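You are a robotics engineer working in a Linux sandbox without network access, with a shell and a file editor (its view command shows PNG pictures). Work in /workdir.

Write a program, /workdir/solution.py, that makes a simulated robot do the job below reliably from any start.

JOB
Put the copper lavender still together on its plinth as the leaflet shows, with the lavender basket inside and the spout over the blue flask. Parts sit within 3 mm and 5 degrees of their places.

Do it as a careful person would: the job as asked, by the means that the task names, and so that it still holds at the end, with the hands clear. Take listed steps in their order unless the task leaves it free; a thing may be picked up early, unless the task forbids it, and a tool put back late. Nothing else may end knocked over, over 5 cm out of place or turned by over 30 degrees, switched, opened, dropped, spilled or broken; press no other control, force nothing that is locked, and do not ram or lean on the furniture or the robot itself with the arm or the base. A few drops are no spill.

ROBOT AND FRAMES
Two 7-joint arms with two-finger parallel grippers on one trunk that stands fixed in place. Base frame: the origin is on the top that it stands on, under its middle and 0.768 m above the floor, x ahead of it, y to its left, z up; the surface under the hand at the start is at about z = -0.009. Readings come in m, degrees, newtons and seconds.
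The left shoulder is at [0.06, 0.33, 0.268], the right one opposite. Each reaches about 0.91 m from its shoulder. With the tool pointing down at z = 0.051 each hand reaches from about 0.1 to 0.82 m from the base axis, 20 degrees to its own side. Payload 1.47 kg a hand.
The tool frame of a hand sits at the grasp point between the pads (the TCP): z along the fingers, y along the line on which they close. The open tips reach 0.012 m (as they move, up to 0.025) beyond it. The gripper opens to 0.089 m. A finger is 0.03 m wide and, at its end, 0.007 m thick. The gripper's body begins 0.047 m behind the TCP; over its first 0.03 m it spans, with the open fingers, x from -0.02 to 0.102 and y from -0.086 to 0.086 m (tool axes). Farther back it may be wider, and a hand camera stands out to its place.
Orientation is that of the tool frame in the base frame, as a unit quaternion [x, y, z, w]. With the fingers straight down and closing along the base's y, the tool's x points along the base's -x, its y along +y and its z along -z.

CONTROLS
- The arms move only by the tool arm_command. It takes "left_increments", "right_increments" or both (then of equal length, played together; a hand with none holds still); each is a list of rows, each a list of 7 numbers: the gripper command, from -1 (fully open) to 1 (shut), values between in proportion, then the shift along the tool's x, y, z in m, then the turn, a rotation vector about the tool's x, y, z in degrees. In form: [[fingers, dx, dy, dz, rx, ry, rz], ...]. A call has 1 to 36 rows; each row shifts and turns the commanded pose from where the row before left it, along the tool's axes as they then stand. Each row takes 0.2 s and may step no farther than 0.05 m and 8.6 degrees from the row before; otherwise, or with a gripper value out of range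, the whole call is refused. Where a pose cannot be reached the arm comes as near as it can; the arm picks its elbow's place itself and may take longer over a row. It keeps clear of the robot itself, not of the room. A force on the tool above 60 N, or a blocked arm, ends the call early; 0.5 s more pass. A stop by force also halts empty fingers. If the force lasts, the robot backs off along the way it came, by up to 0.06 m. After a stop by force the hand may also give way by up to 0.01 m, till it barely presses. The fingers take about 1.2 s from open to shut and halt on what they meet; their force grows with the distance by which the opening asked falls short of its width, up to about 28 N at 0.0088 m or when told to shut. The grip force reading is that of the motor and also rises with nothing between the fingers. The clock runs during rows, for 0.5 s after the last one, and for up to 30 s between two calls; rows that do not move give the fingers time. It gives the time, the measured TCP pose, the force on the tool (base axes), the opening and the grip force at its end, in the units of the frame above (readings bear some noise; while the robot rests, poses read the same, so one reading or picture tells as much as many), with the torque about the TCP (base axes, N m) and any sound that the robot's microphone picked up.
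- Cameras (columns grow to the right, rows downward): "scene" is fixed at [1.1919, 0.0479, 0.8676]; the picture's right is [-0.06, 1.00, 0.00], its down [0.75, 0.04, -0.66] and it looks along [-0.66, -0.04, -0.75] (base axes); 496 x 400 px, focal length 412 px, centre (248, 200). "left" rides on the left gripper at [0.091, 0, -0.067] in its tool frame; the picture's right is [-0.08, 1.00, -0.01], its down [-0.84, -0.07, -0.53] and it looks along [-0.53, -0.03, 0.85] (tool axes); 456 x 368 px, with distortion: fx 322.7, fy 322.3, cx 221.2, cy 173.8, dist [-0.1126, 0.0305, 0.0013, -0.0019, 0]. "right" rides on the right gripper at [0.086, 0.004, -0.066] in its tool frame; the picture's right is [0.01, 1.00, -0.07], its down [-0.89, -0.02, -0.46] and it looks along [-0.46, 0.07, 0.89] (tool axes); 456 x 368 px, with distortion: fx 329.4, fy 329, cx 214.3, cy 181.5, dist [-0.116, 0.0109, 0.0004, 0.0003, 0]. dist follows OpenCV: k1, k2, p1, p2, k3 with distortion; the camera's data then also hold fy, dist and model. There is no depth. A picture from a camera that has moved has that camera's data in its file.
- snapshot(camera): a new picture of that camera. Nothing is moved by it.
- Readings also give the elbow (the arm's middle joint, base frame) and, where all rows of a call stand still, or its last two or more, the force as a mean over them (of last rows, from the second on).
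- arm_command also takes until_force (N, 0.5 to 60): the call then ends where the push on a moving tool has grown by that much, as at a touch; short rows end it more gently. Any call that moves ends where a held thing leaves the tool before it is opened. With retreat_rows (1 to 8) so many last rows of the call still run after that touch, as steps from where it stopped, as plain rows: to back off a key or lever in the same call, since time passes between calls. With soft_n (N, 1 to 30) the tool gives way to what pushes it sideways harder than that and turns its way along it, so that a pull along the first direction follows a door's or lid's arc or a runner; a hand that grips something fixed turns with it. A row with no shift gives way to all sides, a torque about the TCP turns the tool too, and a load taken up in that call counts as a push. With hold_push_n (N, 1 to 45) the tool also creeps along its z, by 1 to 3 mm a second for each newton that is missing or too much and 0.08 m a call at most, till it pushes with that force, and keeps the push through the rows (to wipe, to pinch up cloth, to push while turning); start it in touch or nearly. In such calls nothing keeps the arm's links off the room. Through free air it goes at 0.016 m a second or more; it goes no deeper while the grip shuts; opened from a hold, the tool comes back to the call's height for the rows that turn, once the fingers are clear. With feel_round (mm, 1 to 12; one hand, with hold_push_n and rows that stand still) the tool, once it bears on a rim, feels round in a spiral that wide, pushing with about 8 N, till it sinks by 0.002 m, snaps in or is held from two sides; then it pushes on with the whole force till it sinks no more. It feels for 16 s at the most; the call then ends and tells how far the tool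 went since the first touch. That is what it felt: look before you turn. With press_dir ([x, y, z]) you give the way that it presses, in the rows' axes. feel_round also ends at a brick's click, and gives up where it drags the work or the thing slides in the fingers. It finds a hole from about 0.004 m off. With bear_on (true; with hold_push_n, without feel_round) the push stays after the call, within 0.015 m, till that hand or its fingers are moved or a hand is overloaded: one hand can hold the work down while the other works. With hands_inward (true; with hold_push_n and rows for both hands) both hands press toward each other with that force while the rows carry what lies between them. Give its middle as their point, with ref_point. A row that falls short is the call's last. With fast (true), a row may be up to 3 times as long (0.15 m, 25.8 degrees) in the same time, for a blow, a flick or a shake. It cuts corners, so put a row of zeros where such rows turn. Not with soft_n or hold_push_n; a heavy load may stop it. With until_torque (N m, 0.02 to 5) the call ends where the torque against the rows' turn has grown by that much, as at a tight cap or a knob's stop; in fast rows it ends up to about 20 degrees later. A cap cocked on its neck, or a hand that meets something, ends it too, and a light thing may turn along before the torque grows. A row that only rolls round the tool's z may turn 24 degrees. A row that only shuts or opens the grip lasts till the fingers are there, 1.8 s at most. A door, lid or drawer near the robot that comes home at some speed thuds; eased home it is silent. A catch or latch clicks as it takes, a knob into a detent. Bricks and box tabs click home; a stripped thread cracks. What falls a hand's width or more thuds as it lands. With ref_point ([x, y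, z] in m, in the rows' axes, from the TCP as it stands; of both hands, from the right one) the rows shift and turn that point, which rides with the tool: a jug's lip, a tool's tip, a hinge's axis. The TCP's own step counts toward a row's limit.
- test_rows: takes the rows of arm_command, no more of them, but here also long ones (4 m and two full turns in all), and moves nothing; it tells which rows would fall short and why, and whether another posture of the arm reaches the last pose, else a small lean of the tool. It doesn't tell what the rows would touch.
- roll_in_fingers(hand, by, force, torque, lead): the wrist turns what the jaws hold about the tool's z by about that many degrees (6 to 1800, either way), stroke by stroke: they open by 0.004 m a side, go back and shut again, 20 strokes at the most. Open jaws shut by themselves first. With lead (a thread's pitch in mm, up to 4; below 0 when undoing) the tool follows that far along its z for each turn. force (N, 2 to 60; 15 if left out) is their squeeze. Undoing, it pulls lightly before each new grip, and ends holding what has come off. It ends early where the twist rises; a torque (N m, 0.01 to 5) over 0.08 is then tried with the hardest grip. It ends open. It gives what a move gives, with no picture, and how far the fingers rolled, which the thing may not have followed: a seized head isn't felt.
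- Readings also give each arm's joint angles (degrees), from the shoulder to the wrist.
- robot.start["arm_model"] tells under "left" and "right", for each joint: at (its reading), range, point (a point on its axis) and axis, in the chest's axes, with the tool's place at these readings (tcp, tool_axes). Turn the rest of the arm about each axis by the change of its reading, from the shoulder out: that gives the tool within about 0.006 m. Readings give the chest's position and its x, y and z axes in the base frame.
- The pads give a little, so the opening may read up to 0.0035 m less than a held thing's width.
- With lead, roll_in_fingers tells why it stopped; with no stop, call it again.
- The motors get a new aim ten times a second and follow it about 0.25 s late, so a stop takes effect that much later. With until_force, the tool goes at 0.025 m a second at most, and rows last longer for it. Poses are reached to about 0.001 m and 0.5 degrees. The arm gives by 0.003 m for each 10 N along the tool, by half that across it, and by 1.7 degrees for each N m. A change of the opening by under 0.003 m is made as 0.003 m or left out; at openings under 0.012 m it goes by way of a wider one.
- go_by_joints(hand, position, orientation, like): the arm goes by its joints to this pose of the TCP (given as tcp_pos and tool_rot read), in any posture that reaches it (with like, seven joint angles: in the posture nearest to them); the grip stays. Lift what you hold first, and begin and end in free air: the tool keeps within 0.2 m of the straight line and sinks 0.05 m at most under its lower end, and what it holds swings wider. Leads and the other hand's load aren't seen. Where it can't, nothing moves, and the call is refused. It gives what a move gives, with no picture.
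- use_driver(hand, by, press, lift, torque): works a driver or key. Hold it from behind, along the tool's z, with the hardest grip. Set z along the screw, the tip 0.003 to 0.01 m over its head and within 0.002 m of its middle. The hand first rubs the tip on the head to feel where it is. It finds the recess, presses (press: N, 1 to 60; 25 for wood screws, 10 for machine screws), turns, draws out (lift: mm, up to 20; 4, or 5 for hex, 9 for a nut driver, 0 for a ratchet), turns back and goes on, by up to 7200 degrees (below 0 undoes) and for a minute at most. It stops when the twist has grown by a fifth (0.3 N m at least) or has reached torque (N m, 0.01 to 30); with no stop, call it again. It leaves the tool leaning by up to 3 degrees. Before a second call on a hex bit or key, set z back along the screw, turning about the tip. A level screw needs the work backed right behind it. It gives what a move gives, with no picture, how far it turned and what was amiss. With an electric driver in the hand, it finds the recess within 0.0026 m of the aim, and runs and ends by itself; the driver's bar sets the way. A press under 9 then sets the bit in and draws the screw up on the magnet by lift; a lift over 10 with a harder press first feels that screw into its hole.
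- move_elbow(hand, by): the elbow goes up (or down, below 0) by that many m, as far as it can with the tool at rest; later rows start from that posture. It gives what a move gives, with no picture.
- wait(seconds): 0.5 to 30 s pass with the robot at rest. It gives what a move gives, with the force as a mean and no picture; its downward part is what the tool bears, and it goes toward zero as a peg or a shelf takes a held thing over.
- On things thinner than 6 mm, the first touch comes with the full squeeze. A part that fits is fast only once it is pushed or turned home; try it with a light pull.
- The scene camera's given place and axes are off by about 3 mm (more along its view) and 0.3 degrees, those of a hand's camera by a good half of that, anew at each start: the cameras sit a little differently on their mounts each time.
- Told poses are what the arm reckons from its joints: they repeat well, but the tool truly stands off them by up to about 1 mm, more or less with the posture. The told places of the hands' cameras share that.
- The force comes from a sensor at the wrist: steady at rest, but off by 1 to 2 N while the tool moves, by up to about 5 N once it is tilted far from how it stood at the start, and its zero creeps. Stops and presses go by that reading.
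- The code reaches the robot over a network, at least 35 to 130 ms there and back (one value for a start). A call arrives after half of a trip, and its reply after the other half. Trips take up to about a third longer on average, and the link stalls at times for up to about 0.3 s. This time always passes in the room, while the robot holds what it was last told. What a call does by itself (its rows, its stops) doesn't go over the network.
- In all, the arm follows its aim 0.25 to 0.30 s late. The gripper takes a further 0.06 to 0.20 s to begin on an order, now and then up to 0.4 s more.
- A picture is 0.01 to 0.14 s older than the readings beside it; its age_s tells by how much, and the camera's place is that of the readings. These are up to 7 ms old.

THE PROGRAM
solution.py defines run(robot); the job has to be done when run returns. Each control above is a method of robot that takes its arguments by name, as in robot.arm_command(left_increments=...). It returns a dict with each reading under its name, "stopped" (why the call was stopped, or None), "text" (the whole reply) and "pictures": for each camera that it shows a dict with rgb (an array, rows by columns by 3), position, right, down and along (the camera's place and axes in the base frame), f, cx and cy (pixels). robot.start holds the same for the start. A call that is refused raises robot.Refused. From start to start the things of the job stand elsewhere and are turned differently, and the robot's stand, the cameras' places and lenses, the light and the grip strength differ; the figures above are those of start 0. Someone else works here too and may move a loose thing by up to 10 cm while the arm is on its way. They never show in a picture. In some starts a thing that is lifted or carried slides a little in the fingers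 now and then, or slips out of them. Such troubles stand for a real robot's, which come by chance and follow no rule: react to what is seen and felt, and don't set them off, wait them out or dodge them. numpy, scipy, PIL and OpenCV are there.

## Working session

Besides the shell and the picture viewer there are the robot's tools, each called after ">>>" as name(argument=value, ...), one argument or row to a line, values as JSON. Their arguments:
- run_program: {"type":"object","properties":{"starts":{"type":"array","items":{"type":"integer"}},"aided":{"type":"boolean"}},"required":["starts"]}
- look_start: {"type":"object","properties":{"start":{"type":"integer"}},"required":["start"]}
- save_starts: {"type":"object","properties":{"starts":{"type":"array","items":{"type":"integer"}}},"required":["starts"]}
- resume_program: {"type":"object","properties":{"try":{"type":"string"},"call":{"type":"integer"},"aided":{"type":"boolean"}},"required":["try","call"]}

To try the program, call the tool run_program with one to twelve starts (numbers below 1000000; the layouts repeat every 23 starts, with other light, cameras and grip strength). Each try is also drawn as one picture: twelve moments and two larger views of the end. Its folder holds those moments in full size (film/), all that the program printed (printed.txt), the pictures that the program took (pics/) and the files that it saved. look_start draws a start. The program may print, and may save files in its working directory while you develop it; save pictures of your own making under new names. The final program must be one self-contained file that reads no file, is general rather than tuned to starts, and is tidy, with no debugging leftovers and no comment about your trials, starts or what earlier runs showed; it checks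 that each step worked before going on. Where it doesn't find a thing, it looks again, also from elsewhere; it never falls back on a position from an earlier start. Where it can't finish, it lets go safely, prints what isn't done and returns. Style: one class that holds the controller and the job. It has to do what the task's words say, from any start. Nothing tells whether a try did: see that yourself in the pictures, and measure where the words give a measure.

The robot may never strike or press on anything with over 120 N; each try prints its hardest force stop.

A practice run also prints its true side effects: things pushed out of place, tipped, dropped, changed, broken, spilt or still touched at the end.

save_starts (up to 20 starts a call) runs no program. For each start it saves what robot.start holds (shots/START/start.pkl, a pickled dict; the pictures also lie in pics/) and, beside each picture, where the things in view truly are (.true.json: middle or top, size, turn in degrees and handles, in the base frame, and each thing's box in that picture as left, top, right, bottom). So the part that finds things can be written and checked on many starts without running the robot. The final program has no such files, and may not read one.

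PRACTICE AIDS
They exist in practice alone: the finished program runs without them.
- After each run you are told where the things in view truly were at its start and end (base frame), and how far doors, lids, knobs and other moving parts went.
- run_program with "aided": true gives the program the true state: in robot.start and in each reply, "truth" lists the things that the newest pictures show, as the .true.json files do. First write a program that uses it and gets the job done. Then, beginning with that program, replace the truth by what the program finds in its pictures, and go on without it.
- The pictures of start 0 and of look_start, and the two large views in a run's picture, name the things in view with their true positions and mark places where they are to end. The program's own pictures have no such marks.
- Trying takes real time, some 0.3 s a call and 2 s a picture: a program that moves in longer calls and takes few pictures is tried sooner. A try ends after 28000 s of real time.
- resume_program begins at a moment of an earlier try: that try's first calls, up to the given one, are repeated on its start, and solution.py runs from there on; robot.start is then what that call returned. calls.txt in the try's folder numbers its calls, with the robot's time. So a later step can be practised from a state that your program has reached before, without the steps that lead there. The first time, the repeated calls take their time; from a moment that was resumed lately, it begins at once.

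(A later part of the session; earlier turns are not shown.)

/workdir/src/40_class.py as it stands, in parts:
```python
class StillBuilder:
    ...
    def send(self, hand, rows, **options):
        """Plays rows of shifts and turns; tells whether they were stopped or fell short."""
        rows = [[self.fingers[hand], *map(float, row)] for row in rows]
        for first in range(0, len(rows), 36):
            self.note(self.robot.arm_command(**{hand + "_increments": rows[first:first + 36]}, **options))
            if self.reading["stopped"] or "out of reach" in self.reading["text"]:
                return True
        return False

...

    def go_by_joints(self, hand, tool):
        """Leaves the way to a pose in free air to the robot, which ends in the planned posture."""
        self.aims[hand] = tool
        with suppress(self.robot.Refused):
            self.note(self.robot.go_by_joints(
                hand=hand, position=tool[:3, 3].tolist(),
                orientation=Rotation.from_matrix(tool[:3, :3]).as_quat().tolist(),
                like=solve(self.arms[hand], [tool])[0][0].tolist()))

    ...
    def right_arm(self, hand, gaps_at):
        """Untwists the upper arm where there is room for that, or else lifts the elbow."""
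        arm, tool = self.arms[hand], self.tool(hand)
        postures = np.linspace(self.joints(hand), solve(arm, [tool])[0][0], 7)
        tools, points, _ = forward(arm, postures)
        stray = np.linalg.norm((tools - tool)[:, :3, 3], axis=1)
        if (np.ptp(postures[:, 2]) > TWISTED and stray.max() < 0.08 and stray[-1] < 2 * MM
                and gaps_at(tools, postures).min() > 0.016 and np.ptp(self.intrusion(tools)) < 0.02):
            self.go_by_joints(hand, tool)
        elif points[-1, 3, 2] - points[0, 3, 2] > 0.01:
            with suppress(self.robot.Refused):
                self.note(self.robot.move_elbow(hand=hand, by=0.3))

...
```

```bash
cd /workdir && cat src/40_class.py | sed -n 330,540p
```

```text
    def stances(self, hand, target, distance, slant, unlike, along):
        """Costs, tool poses, joints and eyes of the ways in which a hand can look at a point."""
        ways = grid(np.arange(0, 360, 20), slant + np.array([-30, -15, 0, 15, 30]), (1, 1.25, 1.6, 2.1))
        dip = np.degrees(np.arccos(self.mounts[hand][2, 2]))
        tools = np.array([hand_attitude(heading, tip - dip) for heading, tip, _ in ways])
        cameras = tools @ self.mounts[hand]
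        sights = cameras[:, :3, 2]
        eyes = target - distance * ways[:, 2:] * sights
        tools[:, :3, 3] = eyes - cameras[:, :3, 3]
        joints, reached = solve(self.arms[hand], tools)
        cost = (strain(joints) + np.abs(ways[:, 1] - slant) / 25 + 4 * ways[:, 2]
                + np.abs(joints - self.joints(hand)).max(1) / 150 + self.bad_record(hand, tools)
                + 40 * self.intrusion(tools)
                + 1.5 * (not self.arrived(other_hand(hand), self.parking[other_hand(hand)])))
        for view in unlike:
            likeness = sights @ unit(target - view.pose[:3, 3])
            cost += np.maximum(45 - np.degrees(np.arccos(likeness.clip(-1, 1))), 0) / 8
        if along is not None:
            cost += 8 * np.linalg.norm(sights[:, None] - unit(np.array(along)), axis=2).min(1)
        return [(cost[k], hand, tools[k], joints[k], eyes[k])
                for k in np.flatnonzero(reached & (tools[:, 2, 3] > 0.15))]

    def look(self, target, distance, slant, hands=HANDS, unlike=(), along=None):
        """A picture of a point from a hand, about slant degrees off the vertical.

        It is taken from another side than the views in unlike and, if along is given, as
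        nearly along one of those directions as can be.
        """
        options = [way for hand in hands for way in self.stances(hand, target, distance, slant, unlike, along)]
        around = {hand: self.surroundings(hand, alone=not self.held) for hand in hands}
        best = (np.inf, None, None)
        for cost, hand, tool, joints, eye in sorted(options, key=lambda option: option[0]):
            if cost > best[0]:
                break
            sight = np.linspace(eye, target + 0.075 * unit(eye - target), 12)
            cost += 8 * (around[hand].tree.query(sight)[0].min() < 0.01)
            if cost < best[0] and self.gaps(hand, [tool], joints, FULL_OPENING, around[hand])[0] > 0.025:
                best = (cost, hand, tool)
        _, hand, tool = best
        if not hand:
            raise Mishap("no place was found to look from")
        if not self.held:
            self.park(other_hand(hand))
        if abs(self.reading[hand + "_joint angles"][2]) > FLIPPED:
            self.park(hand)
        self.set_fingers(hand, FULL_OPENING)
        self.travel(hand, tool)
        self.rest(hand)
        return self.snapshot(hand)

    def grasps_of(self, name):
        """All grasps of a part: the tool's pose in the part's frame, the widths and a cost."""
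        wide, high = self.scale * MM
        for family in PARTS[name].grips:
            width = family.width * np.linalg.norm(family.askew[:3, 1] * [wide, wide, high])
            opening = min(width + family.spare * MM, FULL_OPENING)
            boxes = hand_boxes(opening)
            leans = np.r_[0:25:5, 30:family.lean + 1:10, family.lean]
            leans = np.unique(np.outer(leans[leans <= family.lean], (-1, 1)))
            for yaw, lean, side in grid(family.yaws, leans, (-1, 1) if family.at[1] else (1,)):
                sine, cosine = np.sin(np.radians(lean)), np.cos(np.radians(lean))
                lacking = family.floor - (family.height - family.depth * cosine - 15.5 * abs(sine))
                aside = np.clip(lacking / max(abs(sine), 1e-6), 0, 8) * np.sign(lean)
                height = family.height + max(lacking - abs(aside * sine), 0)
                tool = (frame((family.at[0] * wide, 0, height * high)) @ family.askew @ hand_attitude(yaw, lean)
                        @ frame((-aside * MM, side * family.at[1] * wide,
                                 family.depth * MM - finger_tip(width))))
                own = self.points_of(name, inverse(tool))[::4, None]
                if not np.any(np.all((own > boxes[:, 0] - 2 * MM) & (own < boxes[:, 1] + 2 * MM), 2)):
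                    yield SimpleNamespace(tool=tool, width=width, wide=opening,
                                          cost=family.cost + abs(lean) / 15 + abs(aside) / 6)

    def choose_grasp(self, name, goals, sink, hands=HANDS, origin=None, suits=None):
        """The best hand, grasp and goal to take a part from where it is to one of the goals."""
        grasps = list(filter(suits, self.grasps_of(name)))
        offsets = np.array([grasp.tool for grasp in grasps])
        picks = (self.poses[name] if origin is None else origin) @ offsets
        puts = np.reshape(goals, (-1, 4, 4)) @ offsets[:, None]
        steepness = np.maximum(np.abs(picks[:, 2, 1]), np.abs(puts[..., 2, 1]).min(1, initial=1))
        finger_beneath = (steepness > 0.85) & (name != "pipe")
        options = []
        for hand in hands:
            cost = (np.array([grasp.cost for grasp in grasps]) + 12 * self.intrusion(picks)
                    + self.reach_cost(hand, picks) + self.reach_cost(hand, lifted(picks, 0.03))
                    + 0.3 * self.reach_cost(hand, backed(picks, APPROACH)) + self.bad_record(hand, picks))
            usable = np.flatnonzero(np.isfinite(cost) & ~finger_beneath)
            if len(usable) and len(goals):
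                cost = (cost[usable, None] + self.reach_cost(hand, puts[usable])
                        + self.reach_cost(hand, lifted(puts[usable], sink + HOVER)))
                options += [(cost[i, k], hand, usable[i], k) for i, k in np.argwhere(np.isfinite(cost))]
        around = {hand: self.surroundings(hand, without=name, alone=True) for hand in hands}
        known = {}

        def crowding(hand, tool, opening):
            key = (hand, round(opening, 3), *tool[:3].round(3).flat)
            if key not in known:
                tools = [backed(tool, distance) for distance in (2 * MM, 0.03, APPROACH)]
                gap = self.gaps(hand, tools, solve(self.arms[hand], tools)[0], opening,
                                around[hand], far=0.02)
                known[key] = np.sum(0.02 / gap - 1) / 1.5 if gap.min() > 2.5 * MM else np.inf
            return known[key]

        best = SimpleNamespace(cost=np.inf)
        for cost, hand, i, k in sorted(options):
            if cost > best.cost or len(known) > (250 if best.cost < np.inf else 2500):
                break
            cost += crowding(hand, picks[i], grasps[i].wide)
            if cost < best.cost:
                cost += crowding(hand, puts[i, k], grasps[i].width + RELEASE)
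            if cost < best.cost:
                best = SimpleNamespace(cost=cost, name=name, hand=hand, grasp=grasps[i], goal=goals[k],
                                       sink=sink, then=None)
        return best

    def reach_cost(self, hand, tools):
        """The arm's strain at each of an array of poses; infinite where it does not reach."""
        flat = tools.reshape(-1, 4, 4)
        _, first, back = np.unique(flat.round(4) + 0.0, axis=0, return_index=True, return_inverse=True)
        joints, reached = solve(self.arms[hand], flat[first])
        return np.where(reached, strain(joints) / 2, np.inf)[back].reshape(tools.shape[:-2])

    def free_spots(self, name, away_from=None):
        """A few handy spots on the board with room to set a part down."""
        spots = self.ground(grid(np.arange(-380, 381, 20), np.arange(-160, 71, 20), [0]))
        things = np.vstack([self.points_of(other, pose) for other, pose in self.poses.items() if other != name])
        standing = things[things[:, 2] > self.poses["station"][2, 3] + 5 * MM]
        own = self.points_of(name, self.poses[name]) - self.middle(name, self.poses[name])
        room = cKDTree(standing[:, :2]).query(spots[:, :2])[0] - np.hypot(*own[:, :2].T).max()
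        if away_from:
            room[np.linalg.norm(spots[:, :2] - self.poses[away_from][:2, 3], axis=1) < NEIGHBOURHOOD] = 0
        cost = (np.linalg.norm(spots - self.place_of(name)[:3, 3], axis=1) - 4 * room.clip(max=0.06)
                + 0.5 * np.linalg.norm(spots - self.poses[name][:3, 3], axis=1))
        chosen = []
        for k in np.argsort(cost):
            if room[k] > 0.015 and all(np.linalg.norm(spots[k] - spot) > 0.09 for spot in chosen):
                chosen.append(spots[k])
        return chosen[:8]

    def all_round(self, name, attitude, spots):
        """The poses of a part in that attitude, facing every way, on each of the spots."""
        return np.concatenate([self.resting(name, turn("z", yaw) @ attitude, spots) for yaw in range(0, 360, 30)])

    def plan_aside(self, name, away_from=None):
        """A move that sets a part down on the board, as nearly upright as one grasp allows."""
        if name == "pipe":
            return self.choose_grasp(name, [self.on_station(PIPE_REST)], PARTS[name].sink * MM)
        pose, spots = self.poses[name], self.free_spots(name, away_from)
        spin = turn("z", -np.degrees(np.arctan2(pose[2, 1], pose[2, 0])))
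        for tilt in (0, 12, 25, 50) if tilt_of(pose) > 125 else (0, 12, 25):
            plan = self.choose_grasp(name, self.all_round(name, turn("y", -tilt) @ spin, spots), 0)
            if plan.cost < np.inf or tilt_of(pose) < tilt + 10:
                break
        return plan

    def neighbours(self, name):
        """The loose parts close to a part, nearest first."""
        distances = {other: np.linalg.norm((pose - self.poses[name])[:2, 3]) for other, pose in self.poses.items()
                     if other in PARTS and other not in (name, "pipe", *self.placed)}
        return [other for other in sorted(distances, key=distances.get) if distances[other] < NEIGHBOURHOOD]

    def plan_clearing(self, name):
        """A move that takes a loose neighbour away from a part that no hand can get at."""
        for other in self.neighbours(name):
            if other in self.poses and self.inspect(other):
                plan = self.plan_aside(other, away_from=name in self.poses and name)
                if plan.cost < np.inf:
                    return plan
        raise Mishap(f"no way was found to take hold of the {name}")

    def plan_handover(self):
        """A move that takes the fallen pipe by its long leg, for the other hand to take it on."""
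        plans = []
        for (giver, lean), yaw in product((("left", 50), ("right", -50)), (0, 180)):
            meeting = frame(MEETING) @ turn("x", lean) @ turn("z", yaw)
            plan = self.choose_grasp("pipe", [meeting], 0, [giver], suits=to_pass_on)
            plan.then = self.choose_grasp("pipe", [self.aim_for("pipe")], PARTS["pipe"].sink * MM,
                                          [other_hand(giver)], meeting, to_take_over)
            plan.cost += plan.then.cost
            plans.append(plan)
        return min(plans, key=lambda plan: plan.cost)

    def plan_laying(self, name):
        """A move that lays a fallen part down where there is room to stand it up or to pass it on."""
        pose = self.levelled(name, self.poses[name]) if name == "pipe" else self.poses[name]
        lying, spots = frame(axes=pose[:3, :3]), self.free_spots(name)
        suits = to_pass_on if name == "pipe" else partial(to_stand_up, tilt_of(pose))
        sequels = [self.choose_grasp(name, self.all_round(name, lying, [spot]), 0, HANDS,
                                     frame(MEETING) @ lying, suits) for spot in spots]
        handy = [[plan.goal] for plan in sorted(sequels, key=lambda plan: plan.cost) if plan.cost < np.inf]
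        for goals in (*handy, self.all_round(name, lying, spots)):
            plan = self.choose_grasp(name, goals, 0)
            if plan.cost < np.inf:
                break
        return plan

    def plan_move(self, name):
        """The move that takes a part to its seat or, where that is awkward, somewhere handier."""
        goal = self.aim_for(name)
        goals = [goal @ turn("z", yaw) for yaw in ([0] if name in KEYED else range(0, 360, 15))]
        plan = self.choose_grasp(name, goals, PARTS[name].sink * MM * self.scale[1])
        fallen = tilt_of(self.poses[name]) > 35
        if plan.cost > 9 or fallen:
            aside = self.plan_aside(name)
            if aside.cost < plan.cost + (10 if fallen else -6):
                plan = aside
        if name == "pipe" and plan.cost > 9:
            plan = min(plan, self.plan_handover(), key=lambda plan: plan.cost)
        return self.plan_laying(name) if fallen and plan.cost == np.inf else plan
```

```bash
cd /workdir && python3 dev/build.py && grep -n "open(\|pickle\|_pk\|truth\|hook" solution.py; awk 'length>120' solution.py | wc -l; python3 -m pyflakes solution.py 2>&1 | head; cp solution.py dev/solution_027.py; rm -rf /tmp/src_027; cp -r src /tmp/src_027
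```

```text
2160 lines
0
python3.13: No module named pyflakes
```

>>> run_program(
  starts=[1023,1024,1025,1026,1027,1028,1029,1031,1032,1033,1034,1035],
)

```text
start 1023: the program ran to its end; ended at 808 s after 459 calls; force stops 0; side effects: none; picture: runs/027_start1023/film.png
truly, at the start (base frame, m): spirit burner middle [0.614, 0.005, 0.026], turned 159.0 degrees; iron fire ring middle [0.404, -0.393, 0.035], turned -78.0 degrees; copper boiler middle [0.409, 0.159, 0.047], turned 19.0 degrees; copper column middle [0.494, -0.517, 0.04], turned 158.0 degrees; lavender basket middle [0.633, 0.233, 0.041], turned 18.0 degrees; onion dome middle [0.549, -0.417, 0.047], turned -93.0 degrees; blue essence flask middle [0.701, -0.261, 0.015], turned -95.0 degrees; cooling pot middle [0.386, -0.484, 0.044], turned 1.0 degrees; cooling coil middle [0.58, 0.125, 0.065], turned -10.0 degrees; swan neck pipe middle [0.598, -0.123, 0.063], turned 86.0 degrees; leaflet middle [0.235, 0.168, 0.13], turned 86.0 degrees; still plinth middle [0.448, -0.141, 0.053], turned 86.0 degrees; still parts board middle [0.494, -0.144, 0.036], turned 86.0 degrees
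truly, at the end (base frame, m): iron fire ring middle [0.443, -0.229, 0.052], turned -3.0 degrees; copper boiler middle [0.444, -0.229, 0.106], turned -2.0 degrees; copper column middle [0.443, -0.229, 0.164], turned -159.0 degrees; onion dome middle [0.443, -0.229, 0.222], turned -66.0 degrees; blue essence flask middle [0.455, -0.025, 0.049], turned 70.0 degrees; cooling pot middle [0.451, -0.079, 0.127], turned 88.0 degrees; cooling coil middle [0.451, -0.099, 0.152], turned 86.0 degrees; swan neck pipe middle [0.447, -0.165, 0.243], turned 87.0 degrees; rusk packet middle [0.216, -0.658, 0.09], turned 118.0 degrees
truly, parts that move: brown carton back bottom flap turns from 90 (shut) to 0 (open) degrees: 0 at the start, 0 to 0 on the way, 0 at the end; brown carton front bottom flap turns from 90 (shut) to 0 (open) degrees: 0 at the start, 0 to 0 on the way, 0 at the end; brown carton right bottom flap turns from 90 (shut) to 0 (open) degrees: -0 at the start, -0 to -0 on the way, -0 at the end; brown carton left bottom flap turns from 90 (shut) to 0 (open) degrees: 0 at the start, 0 to 0 on the way, 0 at the end; brown carton back wall turns from 90 (shut) to 0 (open) degrees: 178 at the start, 178 to 178 on the way, 178 at the end

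start 1024: the program ran to its end; ended at 775 s after 419 calls; force stops 0; side effects: none; picture: runs/027_start1024/film.png
truly, at the start (base frame, m): spirit burner middle [0.651, 0.189, 0.022], turned 142.0 degrees; iron fire ring middle [0.418, -0.263, 0.031], turned -51.0 degrees; copper boiler middle [0.398, 0.309, 0.043], turned -130.0 degrees; copper column middle [0.693, -0.294, 0.037], turned 2.0 degrees; lavender basket middle [0.678, 0.348, 0.037], turned -101.0 degrees; onion dome middle [0.665, -0.396, 0.043], turned -11.0 degrees; blue essence flask middle [0.689, -0.205, 0.029], turned 70.0 degrees; cooling pot middle [0.522, -0.441, 0.04], turned -20.0 degrees; cooling coil middle [0.463, 0.215, 0.061], turned -56.0 degrees; swan neck pipe middle [0.644, 0.004, 0.058], turned 92.0 degrees; leaflet middle [0.239, 0.242, 0.127], turned 91.0 degrees; still plinth middle [0.492, -0.031, 0.049], turned 92.0 degrees; still parts board middle [0.54, -0.029, 0.032], turned 92.0 degrees
truly, at the end (base frame, m): iron fire ring middle [0.497, -0.122, 0.048], turned -39.0 degrees; copper boiler middle [0.498, -0.121, 0.101], turned -165.0 degrees; copper column middle [0.497, -0.121, 0.158], turned -26.0 degrees; onion dome middle [0.497, -0.122, 0.215], turned 54.0 degrees; blue essence flask middle [0.488, 0.089, 0.045], turned 75.0 degrees; cooling pot middle [0.49, 0.034, 0.122], turned 93.0 degrees; cooling coil middle [0.492, 0.012, 0.147], turned 92.0 degrees; swan neck pipe middle [0.494, -0.056, 0.237], turned 92.0 degrees; leaflet middle [0.239, 0.242, 0.127], turned 91.0 degrees
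truly, parts that move: brown carton back bottom flap turns from 90 (shut) to 0 (open) degrees: 0 at the start, 0 to 0 on the way, 0 at the end

start 1025: the program ran to its end; ended at 756 s after 431 calls; force stops 0; side effects: none; picture: runs/027_start1025/film.png
truly, at the start (base frame, m): spirit burner middle [0.64, 0.041, 0.029], turned 157.0 degrees; iron fire ring middle [0.19, -0.065, 0.039], turned -90.0 degrees; copper boiler middle [0.704, 0.324, 0.051], turned -159.0 degrees; copper column middle [0.294, -0.348, 0.045], turned 67.0 degrees; lavender basket middle [0.777, 0.156, 0.045], turned 61.0 degrees; onion dome middle [0.376, -0.235, 0.051], turned 128.0 degrees; blue essence flask middle [0.669, -0.018, 0.036], turned 56.0 degrees; cooling pot middle [0.122, -0.23, 0.049], turned 156.0 degrees; cooling coil middle [0.568, 0.27, 0.071], turned -80.0 degrees; swan neck pipe middle [0.558, -0.066, 0.068], turned 44.0 degrees; leaflet middle [0.428, 0.463, 0.132], turned 47.0 degrees; still plinth middle [0.431, 0.026, 0.057], turned 44.0 degrees
truly, at the end (base frame, m): iron fire ring middle [0.365, -0.038, 0.057], turned -106.0 degrees; copper boiler middle [0.365, -0.037, 0.113], turned 163.0 degrees; copper column middle [0.365, -0.037, 0.174], turned 154.0 degrees; onion dome middle [0.365, -0.037, 0.235], turned 148.0 degrees; blue essence flask middle [0.517, 0.109, 0.054], turned 64.0 degrees; cooling pot middle [0.478, 0.071, 0.136], turned 44.0 degrees; cooling coil middle [0.462, 0.055, 0.162], turned 43.0 degrees; swan neck pipe middle [0.413, 0.009, 0.258], turned 44.0 degrees; leaflet middle [0.428, 0.463, 0.132], turned 47.0 degrees
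Trying again: the cooling pot does not look to be where it was.

start 1026: the program ran to its end; ended at 709 s after 396 calls; force stops 0; side effects: none; picture: runs/027_start1026/film.png
truly, at the start (base frame, m): spirit burner middle [0.713, 0.187, 0.017], turned -10.0 degrees; iron fire ring middle [0.483, -0.404, 0.032], turned -84.0 degrees; copper boiler middle [0.514, 0.188, 0.044], turned -141.0 degrees; copper column middle [0.667, -0.563, 0.038], turned -165.0 degrees; lavender basket middle [0.685, 0.103, 0.038], turned -44.0 degrees; onion dome middle [0.585, -0.407, 0.044], turned 104.0 degrees; blue essence flask middle [0.69, -0.034, 0.03], turned 124.0 degrees; cooling pot middle [0.497, -0.561, 0.041], turned 179.0 degrees; cooling coil middle [0.397, 0.165, 0.063], turned 27.0 degrees; swan neck pipe middle [0.651, -0.124, 0.06], turned 93.0 degrees; tomato jar lid middle [0.253, -0.293, 0.121], turned to -0.0 degrees (shut 0.0, open 115.0); still plinth middle [0.503, -0.159, 0.05], turned 93.0 degrees; leaflet middle [0.216, 0.067, 0.127], turned 96.0 degrees; tomato jar middle [0.253, -0.294, 0.054], turned -155.0 degrees; still parts board middle [0.55, -0.157, 0.033], turned 93.0 degrees
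truly, at the end (base frame, m): iron fire ring middle [0.508, -0.249, 0.049], turned -18.0 degrees; copper boiler middle [0.507, -0.248, 0.104], turned -167.0 degrees; copper column middle [0.508, -0.248, 0.162], turned -124.0 degrees; onion dome middle [0.508, -0.248, 0.221], turned 134.0 degrees; blue essence flask middle [0.498, -0.042, 0.047], turned 145.0 degrees; cooling pot middle [0.501, -0.096, 0.125], turned 93.0 degrees; cooling coil middle [0.501, -0.118, 0.15], turned 91.0 degrees; swan neck pipe middle [0.504, -0.183, 0.242], turned 93.0 degrees; rice packet middle [0.231, -0.554, 0.094], turned 34.0 degrees; tomato jar lid middle [0.253, -0.293, 0.121], turned to -0.0 degrees (shut 0.0, open 115.0); tomato jar clasp middle [0.23, -0.244, 0.117], turned to 0.0 degrees (shut 0.0, open 85.0); pepper mill middle [0.472, -0.7, 0.091], turned -77.0 degrees; tomato jar middle [0.253, -0.294, 0.054], turned -155.0 degrees
truly, parts that move: tomato jar lid turns from 0 (shut) to 115 (open) degrees: -0 at the start, -0 to -0 on the way, -0 at the end; tomato jar clasp turns from 0 (shut) to 85 (open) degrees: 0 at the start, 0 to 0 on the way, 0 at the end; brown carton back bottom flap turns from 90 (shut) to 0 (open) degrees: 0 at the start, 0 to 0 on the way, 0 at the end

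start 1027: the program ran to its end; ended at 810 s after 454 calls; force stops 0; side effects: none; picture: runs/027_start1027/film.png
truly, at the start (base frame, m): spirit burner middle [0.698, 0.041, 0.027], turned -124.0 degrees; iron fire ring middle [0.258, -0.147, 0.036], turned -68.0 degrees; copper boiler middle [0.624, 0.331, 0.049], turned -153.0 degrees; copper column middle [0.288, -0.411, 0.042], turned -179.0 degrees; lavender basket middle [0.823, 0.189, 0.043], turned -1.0 degrees; onion dome middle [0.436, -0.33, 0.049], turned 106.0 degrees; blue essence flask middle [0.504, -0.223, 0.034], turned 122.0 degrees; cooling pot middle [0.195, -0.269, 0.046], turned -76.0 degrees; cooling coil middle [0.64, 0.179, 0.068], turned 104.0 degrees; swan neck pipe middle [0.584, -0.068, 0.065], turned 50.0 degrees; leaflet middle [0.429, 0.481, 0.13], turned 36.0 degrees; still plinth middle [0.445, 0.011, 0.055], turned 50.0 degrees; still parts board middle [0.483, -0.02, 0.038], turned 50.0 degrees
truly, at the end (base frame, m): iron fire ring middle [0.385, -0.059, 0.054], turned -2.0 degrees; copper boiler middle [0.385, -0.059, 0.11], turned 150.0 degrees; copper column middle [0.385, -0.059, 0.171], turned -140.0 degrees; onion dome middle [0.386, -0.06, 0.231], turned 110.0 degrees; blue essence flask middle [0.526, 0.105, 0.052], turned 154.0 degrees; cooling pot middle [0.488, 0.062, 0.132], turned 50.0 degrees; cooling coil middle [0.473, 0.046, 0.158], turned 51.0 degrees; swan neck pipe middle [0.43, -0.007, 0.253], turned 50.0 degrees; leaflet middle [0.429, 0.481, 0.13], turned 36.0 degrees
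truly, parts that move: brown carton back wall turns from 90 (shut) to 0 (open) degrees: 178 at the start, 178 to 178 on the way, 178 at the end; brown carton back bottom flap turns from 90 (shut) to 0 (open) degrees: 0 at the start, 0 to 0 on the way, 0 at the end

start 1028: the program ran to its end; ended at 1268 s after 472 calls; force stops 0; side effects: none; picture: runs/027_start1028/film.png
truly, at the start (base frame, m): spirit burner middle [0.583, 0.269, 0.023], turned 10.0 degrees; iron fire ring middle [0.154, 0.002, 0.032], turned 59.0 degrees; copper boiler middle [0.566, 0.451, 0.044], turned -179.0 degrees; copper column middle [0.191, -0.279, 0.038], turned 48.0 degrees; lavender basket middle [0.767, 0.321, 0.038], turned -68.0 degrees; onion dome middle [0.341, -0.135, 0.044], turned -113.0 degrees; blue essence flask middle [0.479, -0.065, 0.03], turned -4.0 degrees; cooling pot middle [0.006, -0.148, 0.042], turned -126.0 degrees; cooling coil middle [0.692, 0.255, 0.063], turned -37.0 degrees; swan neck pipe middle [0.516, 0.047, 0.06], turned 48.0 degrees; leaflet middle [0.371, 0.539, 0.127], turned 46.0 degrees; still plinth middle [0.379, 0.131, 0.05], turned 48.0 degrees; still parts board middle [0.415, 0.098, 0.033], turned 48.0 degrees
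truly, at the end (base frame, m): iron fire ring middle [0.316, 0.06, 0.049], turned 11.0 degrees; copper boiler middle [0.317, 0.06, 0.105], turned 128.0 degrees; copper column middle [0.317, 0.06, 0.164], turned 3.0 degrees; onion dome middle [0.317, 0.06, 0.224], turned -92.0 degrees; blue essence flask middle [0.462, 0.223, 0.047], turned 147.0 degrees; cooling pot middle [0.046, -0.153, 0.031], turned -99.0 degrees; cooling coil middle [0.692, 0.255, 0.063], turned -37.0 degrees; swan neck pipe middle [0.516, 0.047, 0.06], turned 48.0 degrees; leaflet middle [0.371, 0.539, 0.127], turned 46.0 degrees
Trying again: the left hand did not get to its pose.
Trying again: no way was found to take hold of the cooling pot.
Trying again: no way was found to take hold of the cooling pot.
Trying again: no way was found to take hold of the cooling pot.
Trying again: no way was found to take hold of the cooling pot.
Trying again: no way was found to take hold of the cooling pot.
Trying again: no way was found to take hold of the cooling pot.
Trying again: no way was found to take hold of the cooling pot.
Trying again: no way was found to take hold of the cooling pot.
Trying again: no way was found to take hold of the cooling pot.
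Trying again: no way was found to take hold of the cooling pot.
Trying again: no way was found to take hold of the cooling pot.
Giving up: too many tries were needed for the cooling pot. Not done: cooling pot, coil, pipe.

start 1029: the program ran to its end; ended at 752 s after 405 calls; force stops 0; side effects: none; picture: runs/027_start1029/film.png
truly, at the start (base frame, m): spirit burner middle [0.671, 0.035, 0.019], turned 126.0 degrees; iron fire ring middle [0.514, -0.399, 0.028], turned 38.0 degrees; copper boiler middle [0.446, 0.309, 0.034], turned 116.0 degrees; copper column middle [0.687, -0.52, 0.034], turned -101.0 degrees; lavender basket middle [0.621, 0.247, 0.034], turned 19.0 degrees; onion dome middle [0.664, -0.348, 0.04], turned -37.0 degrees; blue essence flask middle [0.705, -0.082, 0.026], turned -145.0 degrees; cooling pot middle [0.566, -0.509, 0.037], turned 28.0 degrees; cooling coil middle [0.401, 0.183, 0.059], turned -45.0 degrees; swan neck pipe middle [0.668, -0.098, 0.056], turned 95.0 degrees; leaflet middle [0.249, 0.071, 0.123], turned 95.0 degrees; still plinth middle [0.523, -0.139, 0.046], turned 95.0 degrees; milk pitcher middle [0.293, -0.359, 0.061], turned -67.0 degrees; still parts board middle [0.569, -0.135, 0.029], turned 95.0 degrees
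truly, at the end (base frame, m): iron fire ring middle [0.532, -0.226, 0.045], turned 96.0 degrees; copper boiler middle [0.531, -0.226, 0.099], turned 131.0 degrees; copper column middle [0.532, -0.227, 0.157], turned -78.0 degrees; onion dome middle [0.532, -0.226, 0.215], turned -29.0 degrees; blue essence flask middle [0.513, -0.024, 0.043], turned -60.0 degrees; cooling pot middle [0.516, -0.077, 0.12], turned 97.0 degrees; cooling coil middle [0.518, -0.098, 0.145], turned 93.0 degrees; swan neck pipe middle [0.525, -0.163, 0.236], turned 96.0 degrees; milk pitcher middle [0.293, -0.359, 0.061], turned -67.0 degrees

start 1031: the program ran to its end; ended at 747 s after 404 calls; force stops 0; side effects: none; picture: runs/027_start1031/film.png
truly, at the start (base frame, m): spirit burner middle [0.536, -0.11, 0.025], turned 129.0 degrees; iron fire ring middle [0.156, -0.037, 0.03], turned -27.0 degrees; copper boiler middle [0.763, 0.375, 0.041], turned 148.0 degrees; copper column middle [0.316, -0.311, 0.04], turned -53.0 degrees; lavender basket middle [0.801, 0.227, 0.041], turned 172.0 degrees; onion dome middle [0.409, -0.228, 0.046], turned -72.0 degrees; blue essence flask middle [0.657, -0.044, 0.02], turned 38.0 degrees; cooling pot middle [0.263, -0.168, 0.044], turned -90.0 degrees; cooling coil middle [0.566, 0.245, 0.066], turned -63.0 degrees; swan neck pipe middle [0.557, -0.019, 0.063], turned 48.0 degrees; green bean jar clasp middle [0.232, 0.512, 0.148], turned to 0.0 degrees (shut 0.0, open 85.0); still plinth middle [0.427, 0.061, 0.053], turned 48.0 degrees; green bean jar lid middle [0.179, 0.524, 0.152], turned to -0.0 degrees (shut 0.0, open 115.0); leaflet middle [0.473, 0.503, 0.128], turned 52.0 degrees; still parts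 board middle [0.461, 0.03, 0.036], turned 48.0 degrees
truly, at the end (base frame, m): iron fire ring middle [0.367, -0.005, 0.052], turned 62.0 degrees; copper boiler middle [0.366, -0.004, 0.108], turned 73.0 degrees; copper column middle [0.367, -0.004, 0.169], turned 4.0 degrees; onion dome middle [0.366, -0.004, 0.23], turned -46.0 degrees; blue essence flask middle [0.506, 0.148, 0.049], turned -35.0 degrees; cooling pot middle [0.469, 0.107, 0.131], turned 47.0 degrees; cooling coil middle [0.455, 0.093, 0.157], turned 50.0 degrees; swan neck pipe middle [0.41, 0.044, 0.252], turned 47.0 degrees; green bean jar lid middle [0.179, 0.524, 0.152], turned to -0.0 degrees (shut 0.0, open 115.0); leaflet middle [0.473, 0.503, 0.128], turned 52.0 degrees; green bean jar middle [0.179, 0.524, 0.07], turned 77.0 degrees
truly, parts that move: green bean jar clasp turns from 0 (shut) to 85 (open) degrees: 0 at the start, 0 to 0 on the way, 0 at the end; green bean jar lid turns from 0 (shut) to 115 (open) degrees: -0 at the start, -0 to -0 on the way, -0 at the end

start 1032: the program ran to its end; ended at 1197 s after 661 calls; force stops 0; side effects: none; picture: runs/027_start1032/film.png
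truly, at the start (base frame, m): spirit burner middle [0.687, 0.118, 0.023], turned 178.0 degrees; iron fire ring middle [0.4, -0.307, 0.032], turned 3.0 degrees; copper boiler middle [0.537, 0.215, 0.044], turned -117.0 degrees; copper column middle [0.599, -0.517, 0.038], turned 1.0 degrees; lavender basket middle [0.415, 0.24, 0.039], turned 105.0 degrees; onion dome middle [0.624, -0.351, 0.044], turned 136.0 degrees; blue essence flask middle [0.669, -0.422, 0.03], turned -106.0 degrees; cooling pot middle [0.457, -0.54, 0.039], turned 171.0 degrees; cooling coil middle [0.689, 0.309, 0.064], turned 16.0 degrees; swan neck pipe middle [0.659, -0.068, 0.061], turned 86.0 degrees; leaflet middle [0.25, 0.245, 0.126], turned 79.0 degrees; tomato jar lid middle [0.232, -0.268, 0.121], turned to -0.0 degrees (shut 0.0, open 115.0); still plinth middle [0.5, -0.085, 0.051], turned 86.0 degrees; tomato jar clasp middle [0.204, -0.315, 0.116], turned to 0.0 degrees (shut 0.0, open 85.0); still parts board middle [0.549, -0.089, 0.034], turned 86.0 degrees; tomato jar middle [0.232, -0.268, 0.054], turned -30.0 degrees
truly, at the end (base frame, m): iron fire ring middle [0.494, -0.179, 0.05], turned 124.0 degrees; copper boiler middle [0.494, -0.178, 0.106], turned -148.0 degrees; copper column middle [0.494, -0.178, 0.165], turned 64.0 degrees; onion dome middle [0.494, -0.178, 0.225], turned 170.0 degrees; blue essence flask middle [0.509, 0.037, 0.047], turned 49.0 degrees; cooling pot middle [0.505, -0.019, 0.128], turned 86.0 degrees; cooling coil middle [0.504, -0.041, 0.153], turned 86.0 degrees; swan neck pipe middle [0.498, -0.11, 0.247], turned 86.0 degrees; rusk packet middle [0.173, -0.601, 0.086], turned 137.0 degrees; tomato jar clasp middle [0.204, -0.315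, 0.116], turned to 0.0 degrees (shut 0.0, open 85.0); tomato jar lid middle [0.232, -0.268, 0.121], turned to -0.0 degrees (shut 0.0, open 115.0); leaflet middle [0.25, 0.245, 0.126], turned 79.0 degrees
truly, parts that move: tomato jar lid turns from 0 (shut) to 115 (open) degrees: -0 at the start, -0 to -0 on the way, -0 at the end; tomato jar clasp turns from 0 (shut) to 85 (open) degrees: 0 at the start, 0 to 0 on the way, 0 at the end
Trying again: the basket slipped out of the fingers.
Trying again: the right hand did not get to its pose.

start 1033: the program ran to its end; ended at 807 s after 457 calls; force stops 0; side effects: none; picture: runs/027_start1033/film.png
truly, at the start (base frame, m): spirit burner middle [0.562, 0.098, 0.021], turned -151.0 degrees; iron fire ring middle [0.229, -0.051, 0.03], turned -121.0 degrees; copper boiler middle [0.662, 0.438, 0.042], turned -32.0 degrees; copper column middle [0.276, -0.24, 0.036], turned -3.0 degrees; lavender basket middle [0.709, 0.268, 0.036], turned 94.0 degrees; onion dome middle [0.343, -0.156, 0.042], turned -152.0 degrees; blue essence flask middle [0.513, 0.038, 0.028], turned 60.0 degrees; cooling pot middle [0.09, -0.167, 0.039], turned -125.0 degrees; cooling coil middle [0.596, 0.322, 0.06], turned -71.0 degrees; swan neck pipe middle [0.493, 0.079, 0.057], turned 51.0 degrees; leaflet middle [0.325, 0.534, 0.126], turned 60.0 degrees; still plinth middle [0.359, 0.15, 0.048], turned 51.0 degrees; still parts board middle [0.396, 0.121, 0.031], turned 51.0 degrees
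truly, at the end (base frame, m): iron fire ring middle [0.304, 0.082, 0.047], turned -123.0 degrees; copper boiler middle [0.304, 0.082, 0.1], turned -58.0 degrees; copper column middle [0.305, 0.081, 0.158], turned -66.0 degrees; onion dome middle [0.305, 0.08, 0.215], turned -99.0 degrees; blue essence flask middle [0.432, 0.24, 0.044], turned 146.0 degrees; cooling pot middle [0.397, 0.199, 0.121], turned 53.0 degrees; cooling coil middle [0.385, 0.182, 0.146], turned 53.0 degrees; swan neck pipe middle [0.344, 0.131, 0.237], turned 52.0 degrees; leaflet middle [0.325, 0.534, 0.126], turned 60.0 degrees

start 1034: the program ran to its end; ended at 751 s after 416 calls; force stops 0; side effects: none; picture: runs/027_start1034/film.png
truly, at the start (base frame, m): spirit burner middle [0.712, -0.04, 0.021], turned 171.0 degrees; iron fire ring middle [0.338, -0.401, 0.034], turned 135.0 degrees; copper boiler middle [0.466, 0.298, 0.042], turned 20.0 degrees; copper column middle [0.575, -0.574, 0.039], turned 40.0 degrees; lavender basket middle [0.63, 0.058, 0.04], turned 175.0 degrees; onion dome middle [0.624, -0.406, 0.045], turned 95.0 degrees; blue essence flask middle [0.698, -0.249, 0.025], turned 169.0 degrees; cooling pot middle [0.412, -0.552, 0.043], turned 35.0 degrees; cooling coil middle [0.603, 0.247, 0.064], turned 133.0 degrees; swan neck pipe middle [0.627, -0.159, 0.061], turned 84.0 degrees; leaflet middle [0.228, 0.157, 0.129], turned 82.0 degrees; rice packet middle [0.1, -0.575, 0.096], turned -103.0 degrees; still plinth middle [0.467, -0.171, 0.052], turned 84.0 degrees
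truly, at the end (base frame, m): iron fire ring middle [0.457, -0.265, 0.051], turned 42.0 degrees; copper boiler middle [0.456, -0.265, 0.105], turned -174.0 degrees; copper column middle [0.457, -0.265, 0.163], turned 64.0 degrees; onion dome middle [0.457, -0.264, 0.221], turned 152.0 degrees; blue essence flask middle [0.481, -0.048, 0.048], turned 49.0 degrees; cooling pot middle [0.474, -0.105, 0.126], turned 84.0 degrees; cooling coil middle [0.472, -0.126, 0.151], turned 85.0 degrees; swan neck pipe middle [0.464, -0.196, 0.242], turned 84.0 degrees; rice packet middle [0.1, -0.575, 0.096], turned -103.0 degrees
Trying again: the column does not look to be where it was.

start 1035: the program ran to its end; ended at 771 s after 423 calls; force stops 0; side effects: none; picture: runs/027_start1035/film.png
truly, at the start (base frame, m): spirit burner middle [0.707, -0.016, 0.021], turned -152.0 degrees; iron fire ring middle [0.194, -0.054, 0.027], turned -131.0 degrees; copper boiler middle [0.719, 0.33, 0.043], turned -45.0 degrees; copper column middle [0.381, -0.342, 0.036], turned -176.0 degrees; lavender basket middle [0.612, 0.274, 0.037], turned -4.0 degrees; onion dome middle [0.336, -0.128, 0.043], turned -48.0 degrees; blue essence flask middle [0.632, -0.137, 0.016], turned 127.0 degrees; cooling pot middle [0.264, -0.287, 0.04], turned -44.0 degrees; cooling coil middle [0.681, 0.225, 0.062], turned -110.0 degrees; swan neck pipe middle [0.606, -0.04, 0.059], turned 47.0 degrees; still plinth middle [0.472, 0.046, 0.049], turned 47.0 degrees; still parts board middle [0.508, 0.012, 0.032], turned 47.0 degrees; leaflet middle [0.432, 0.451, 0.124], turned 27.0 degrees
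truly, at the end (base frame, m): iron fire ring middle [0.408, -0.022, 0.048], turned -132.0 degrees; copper boiler middle [0.408, -0.022, 0.105], turned -96.0 degrees; copper column middle [0.408, -0.022, 0.165], turned -157.0 degrees; onion dome middle [0.409, -0.021, 0.226], turned -30.0 degrees; blue essence flask middle [0.556, 0.135, 0.046], turned -147.0 degrees; cooling pot middle [0.517, 0.094, 0.127], turned 46.0 degrees; cooling coil middle [0.502, 0.078, 0.153], turned 48.0 degrees; swan neck pipe middle [0.455, 0.028, 0.249], turned 47.0 degrees; leaflet middle [0.432, 0.451, 0.124], turned 27.0 degrees
truly, parts that move: brown carton back bottom flap turns from 90 (shut) to 0 (open) degrees: 0 at the start, 0 to 0 on the way, 0 at the end
Trying again: the dome does not look to be where it was.
```

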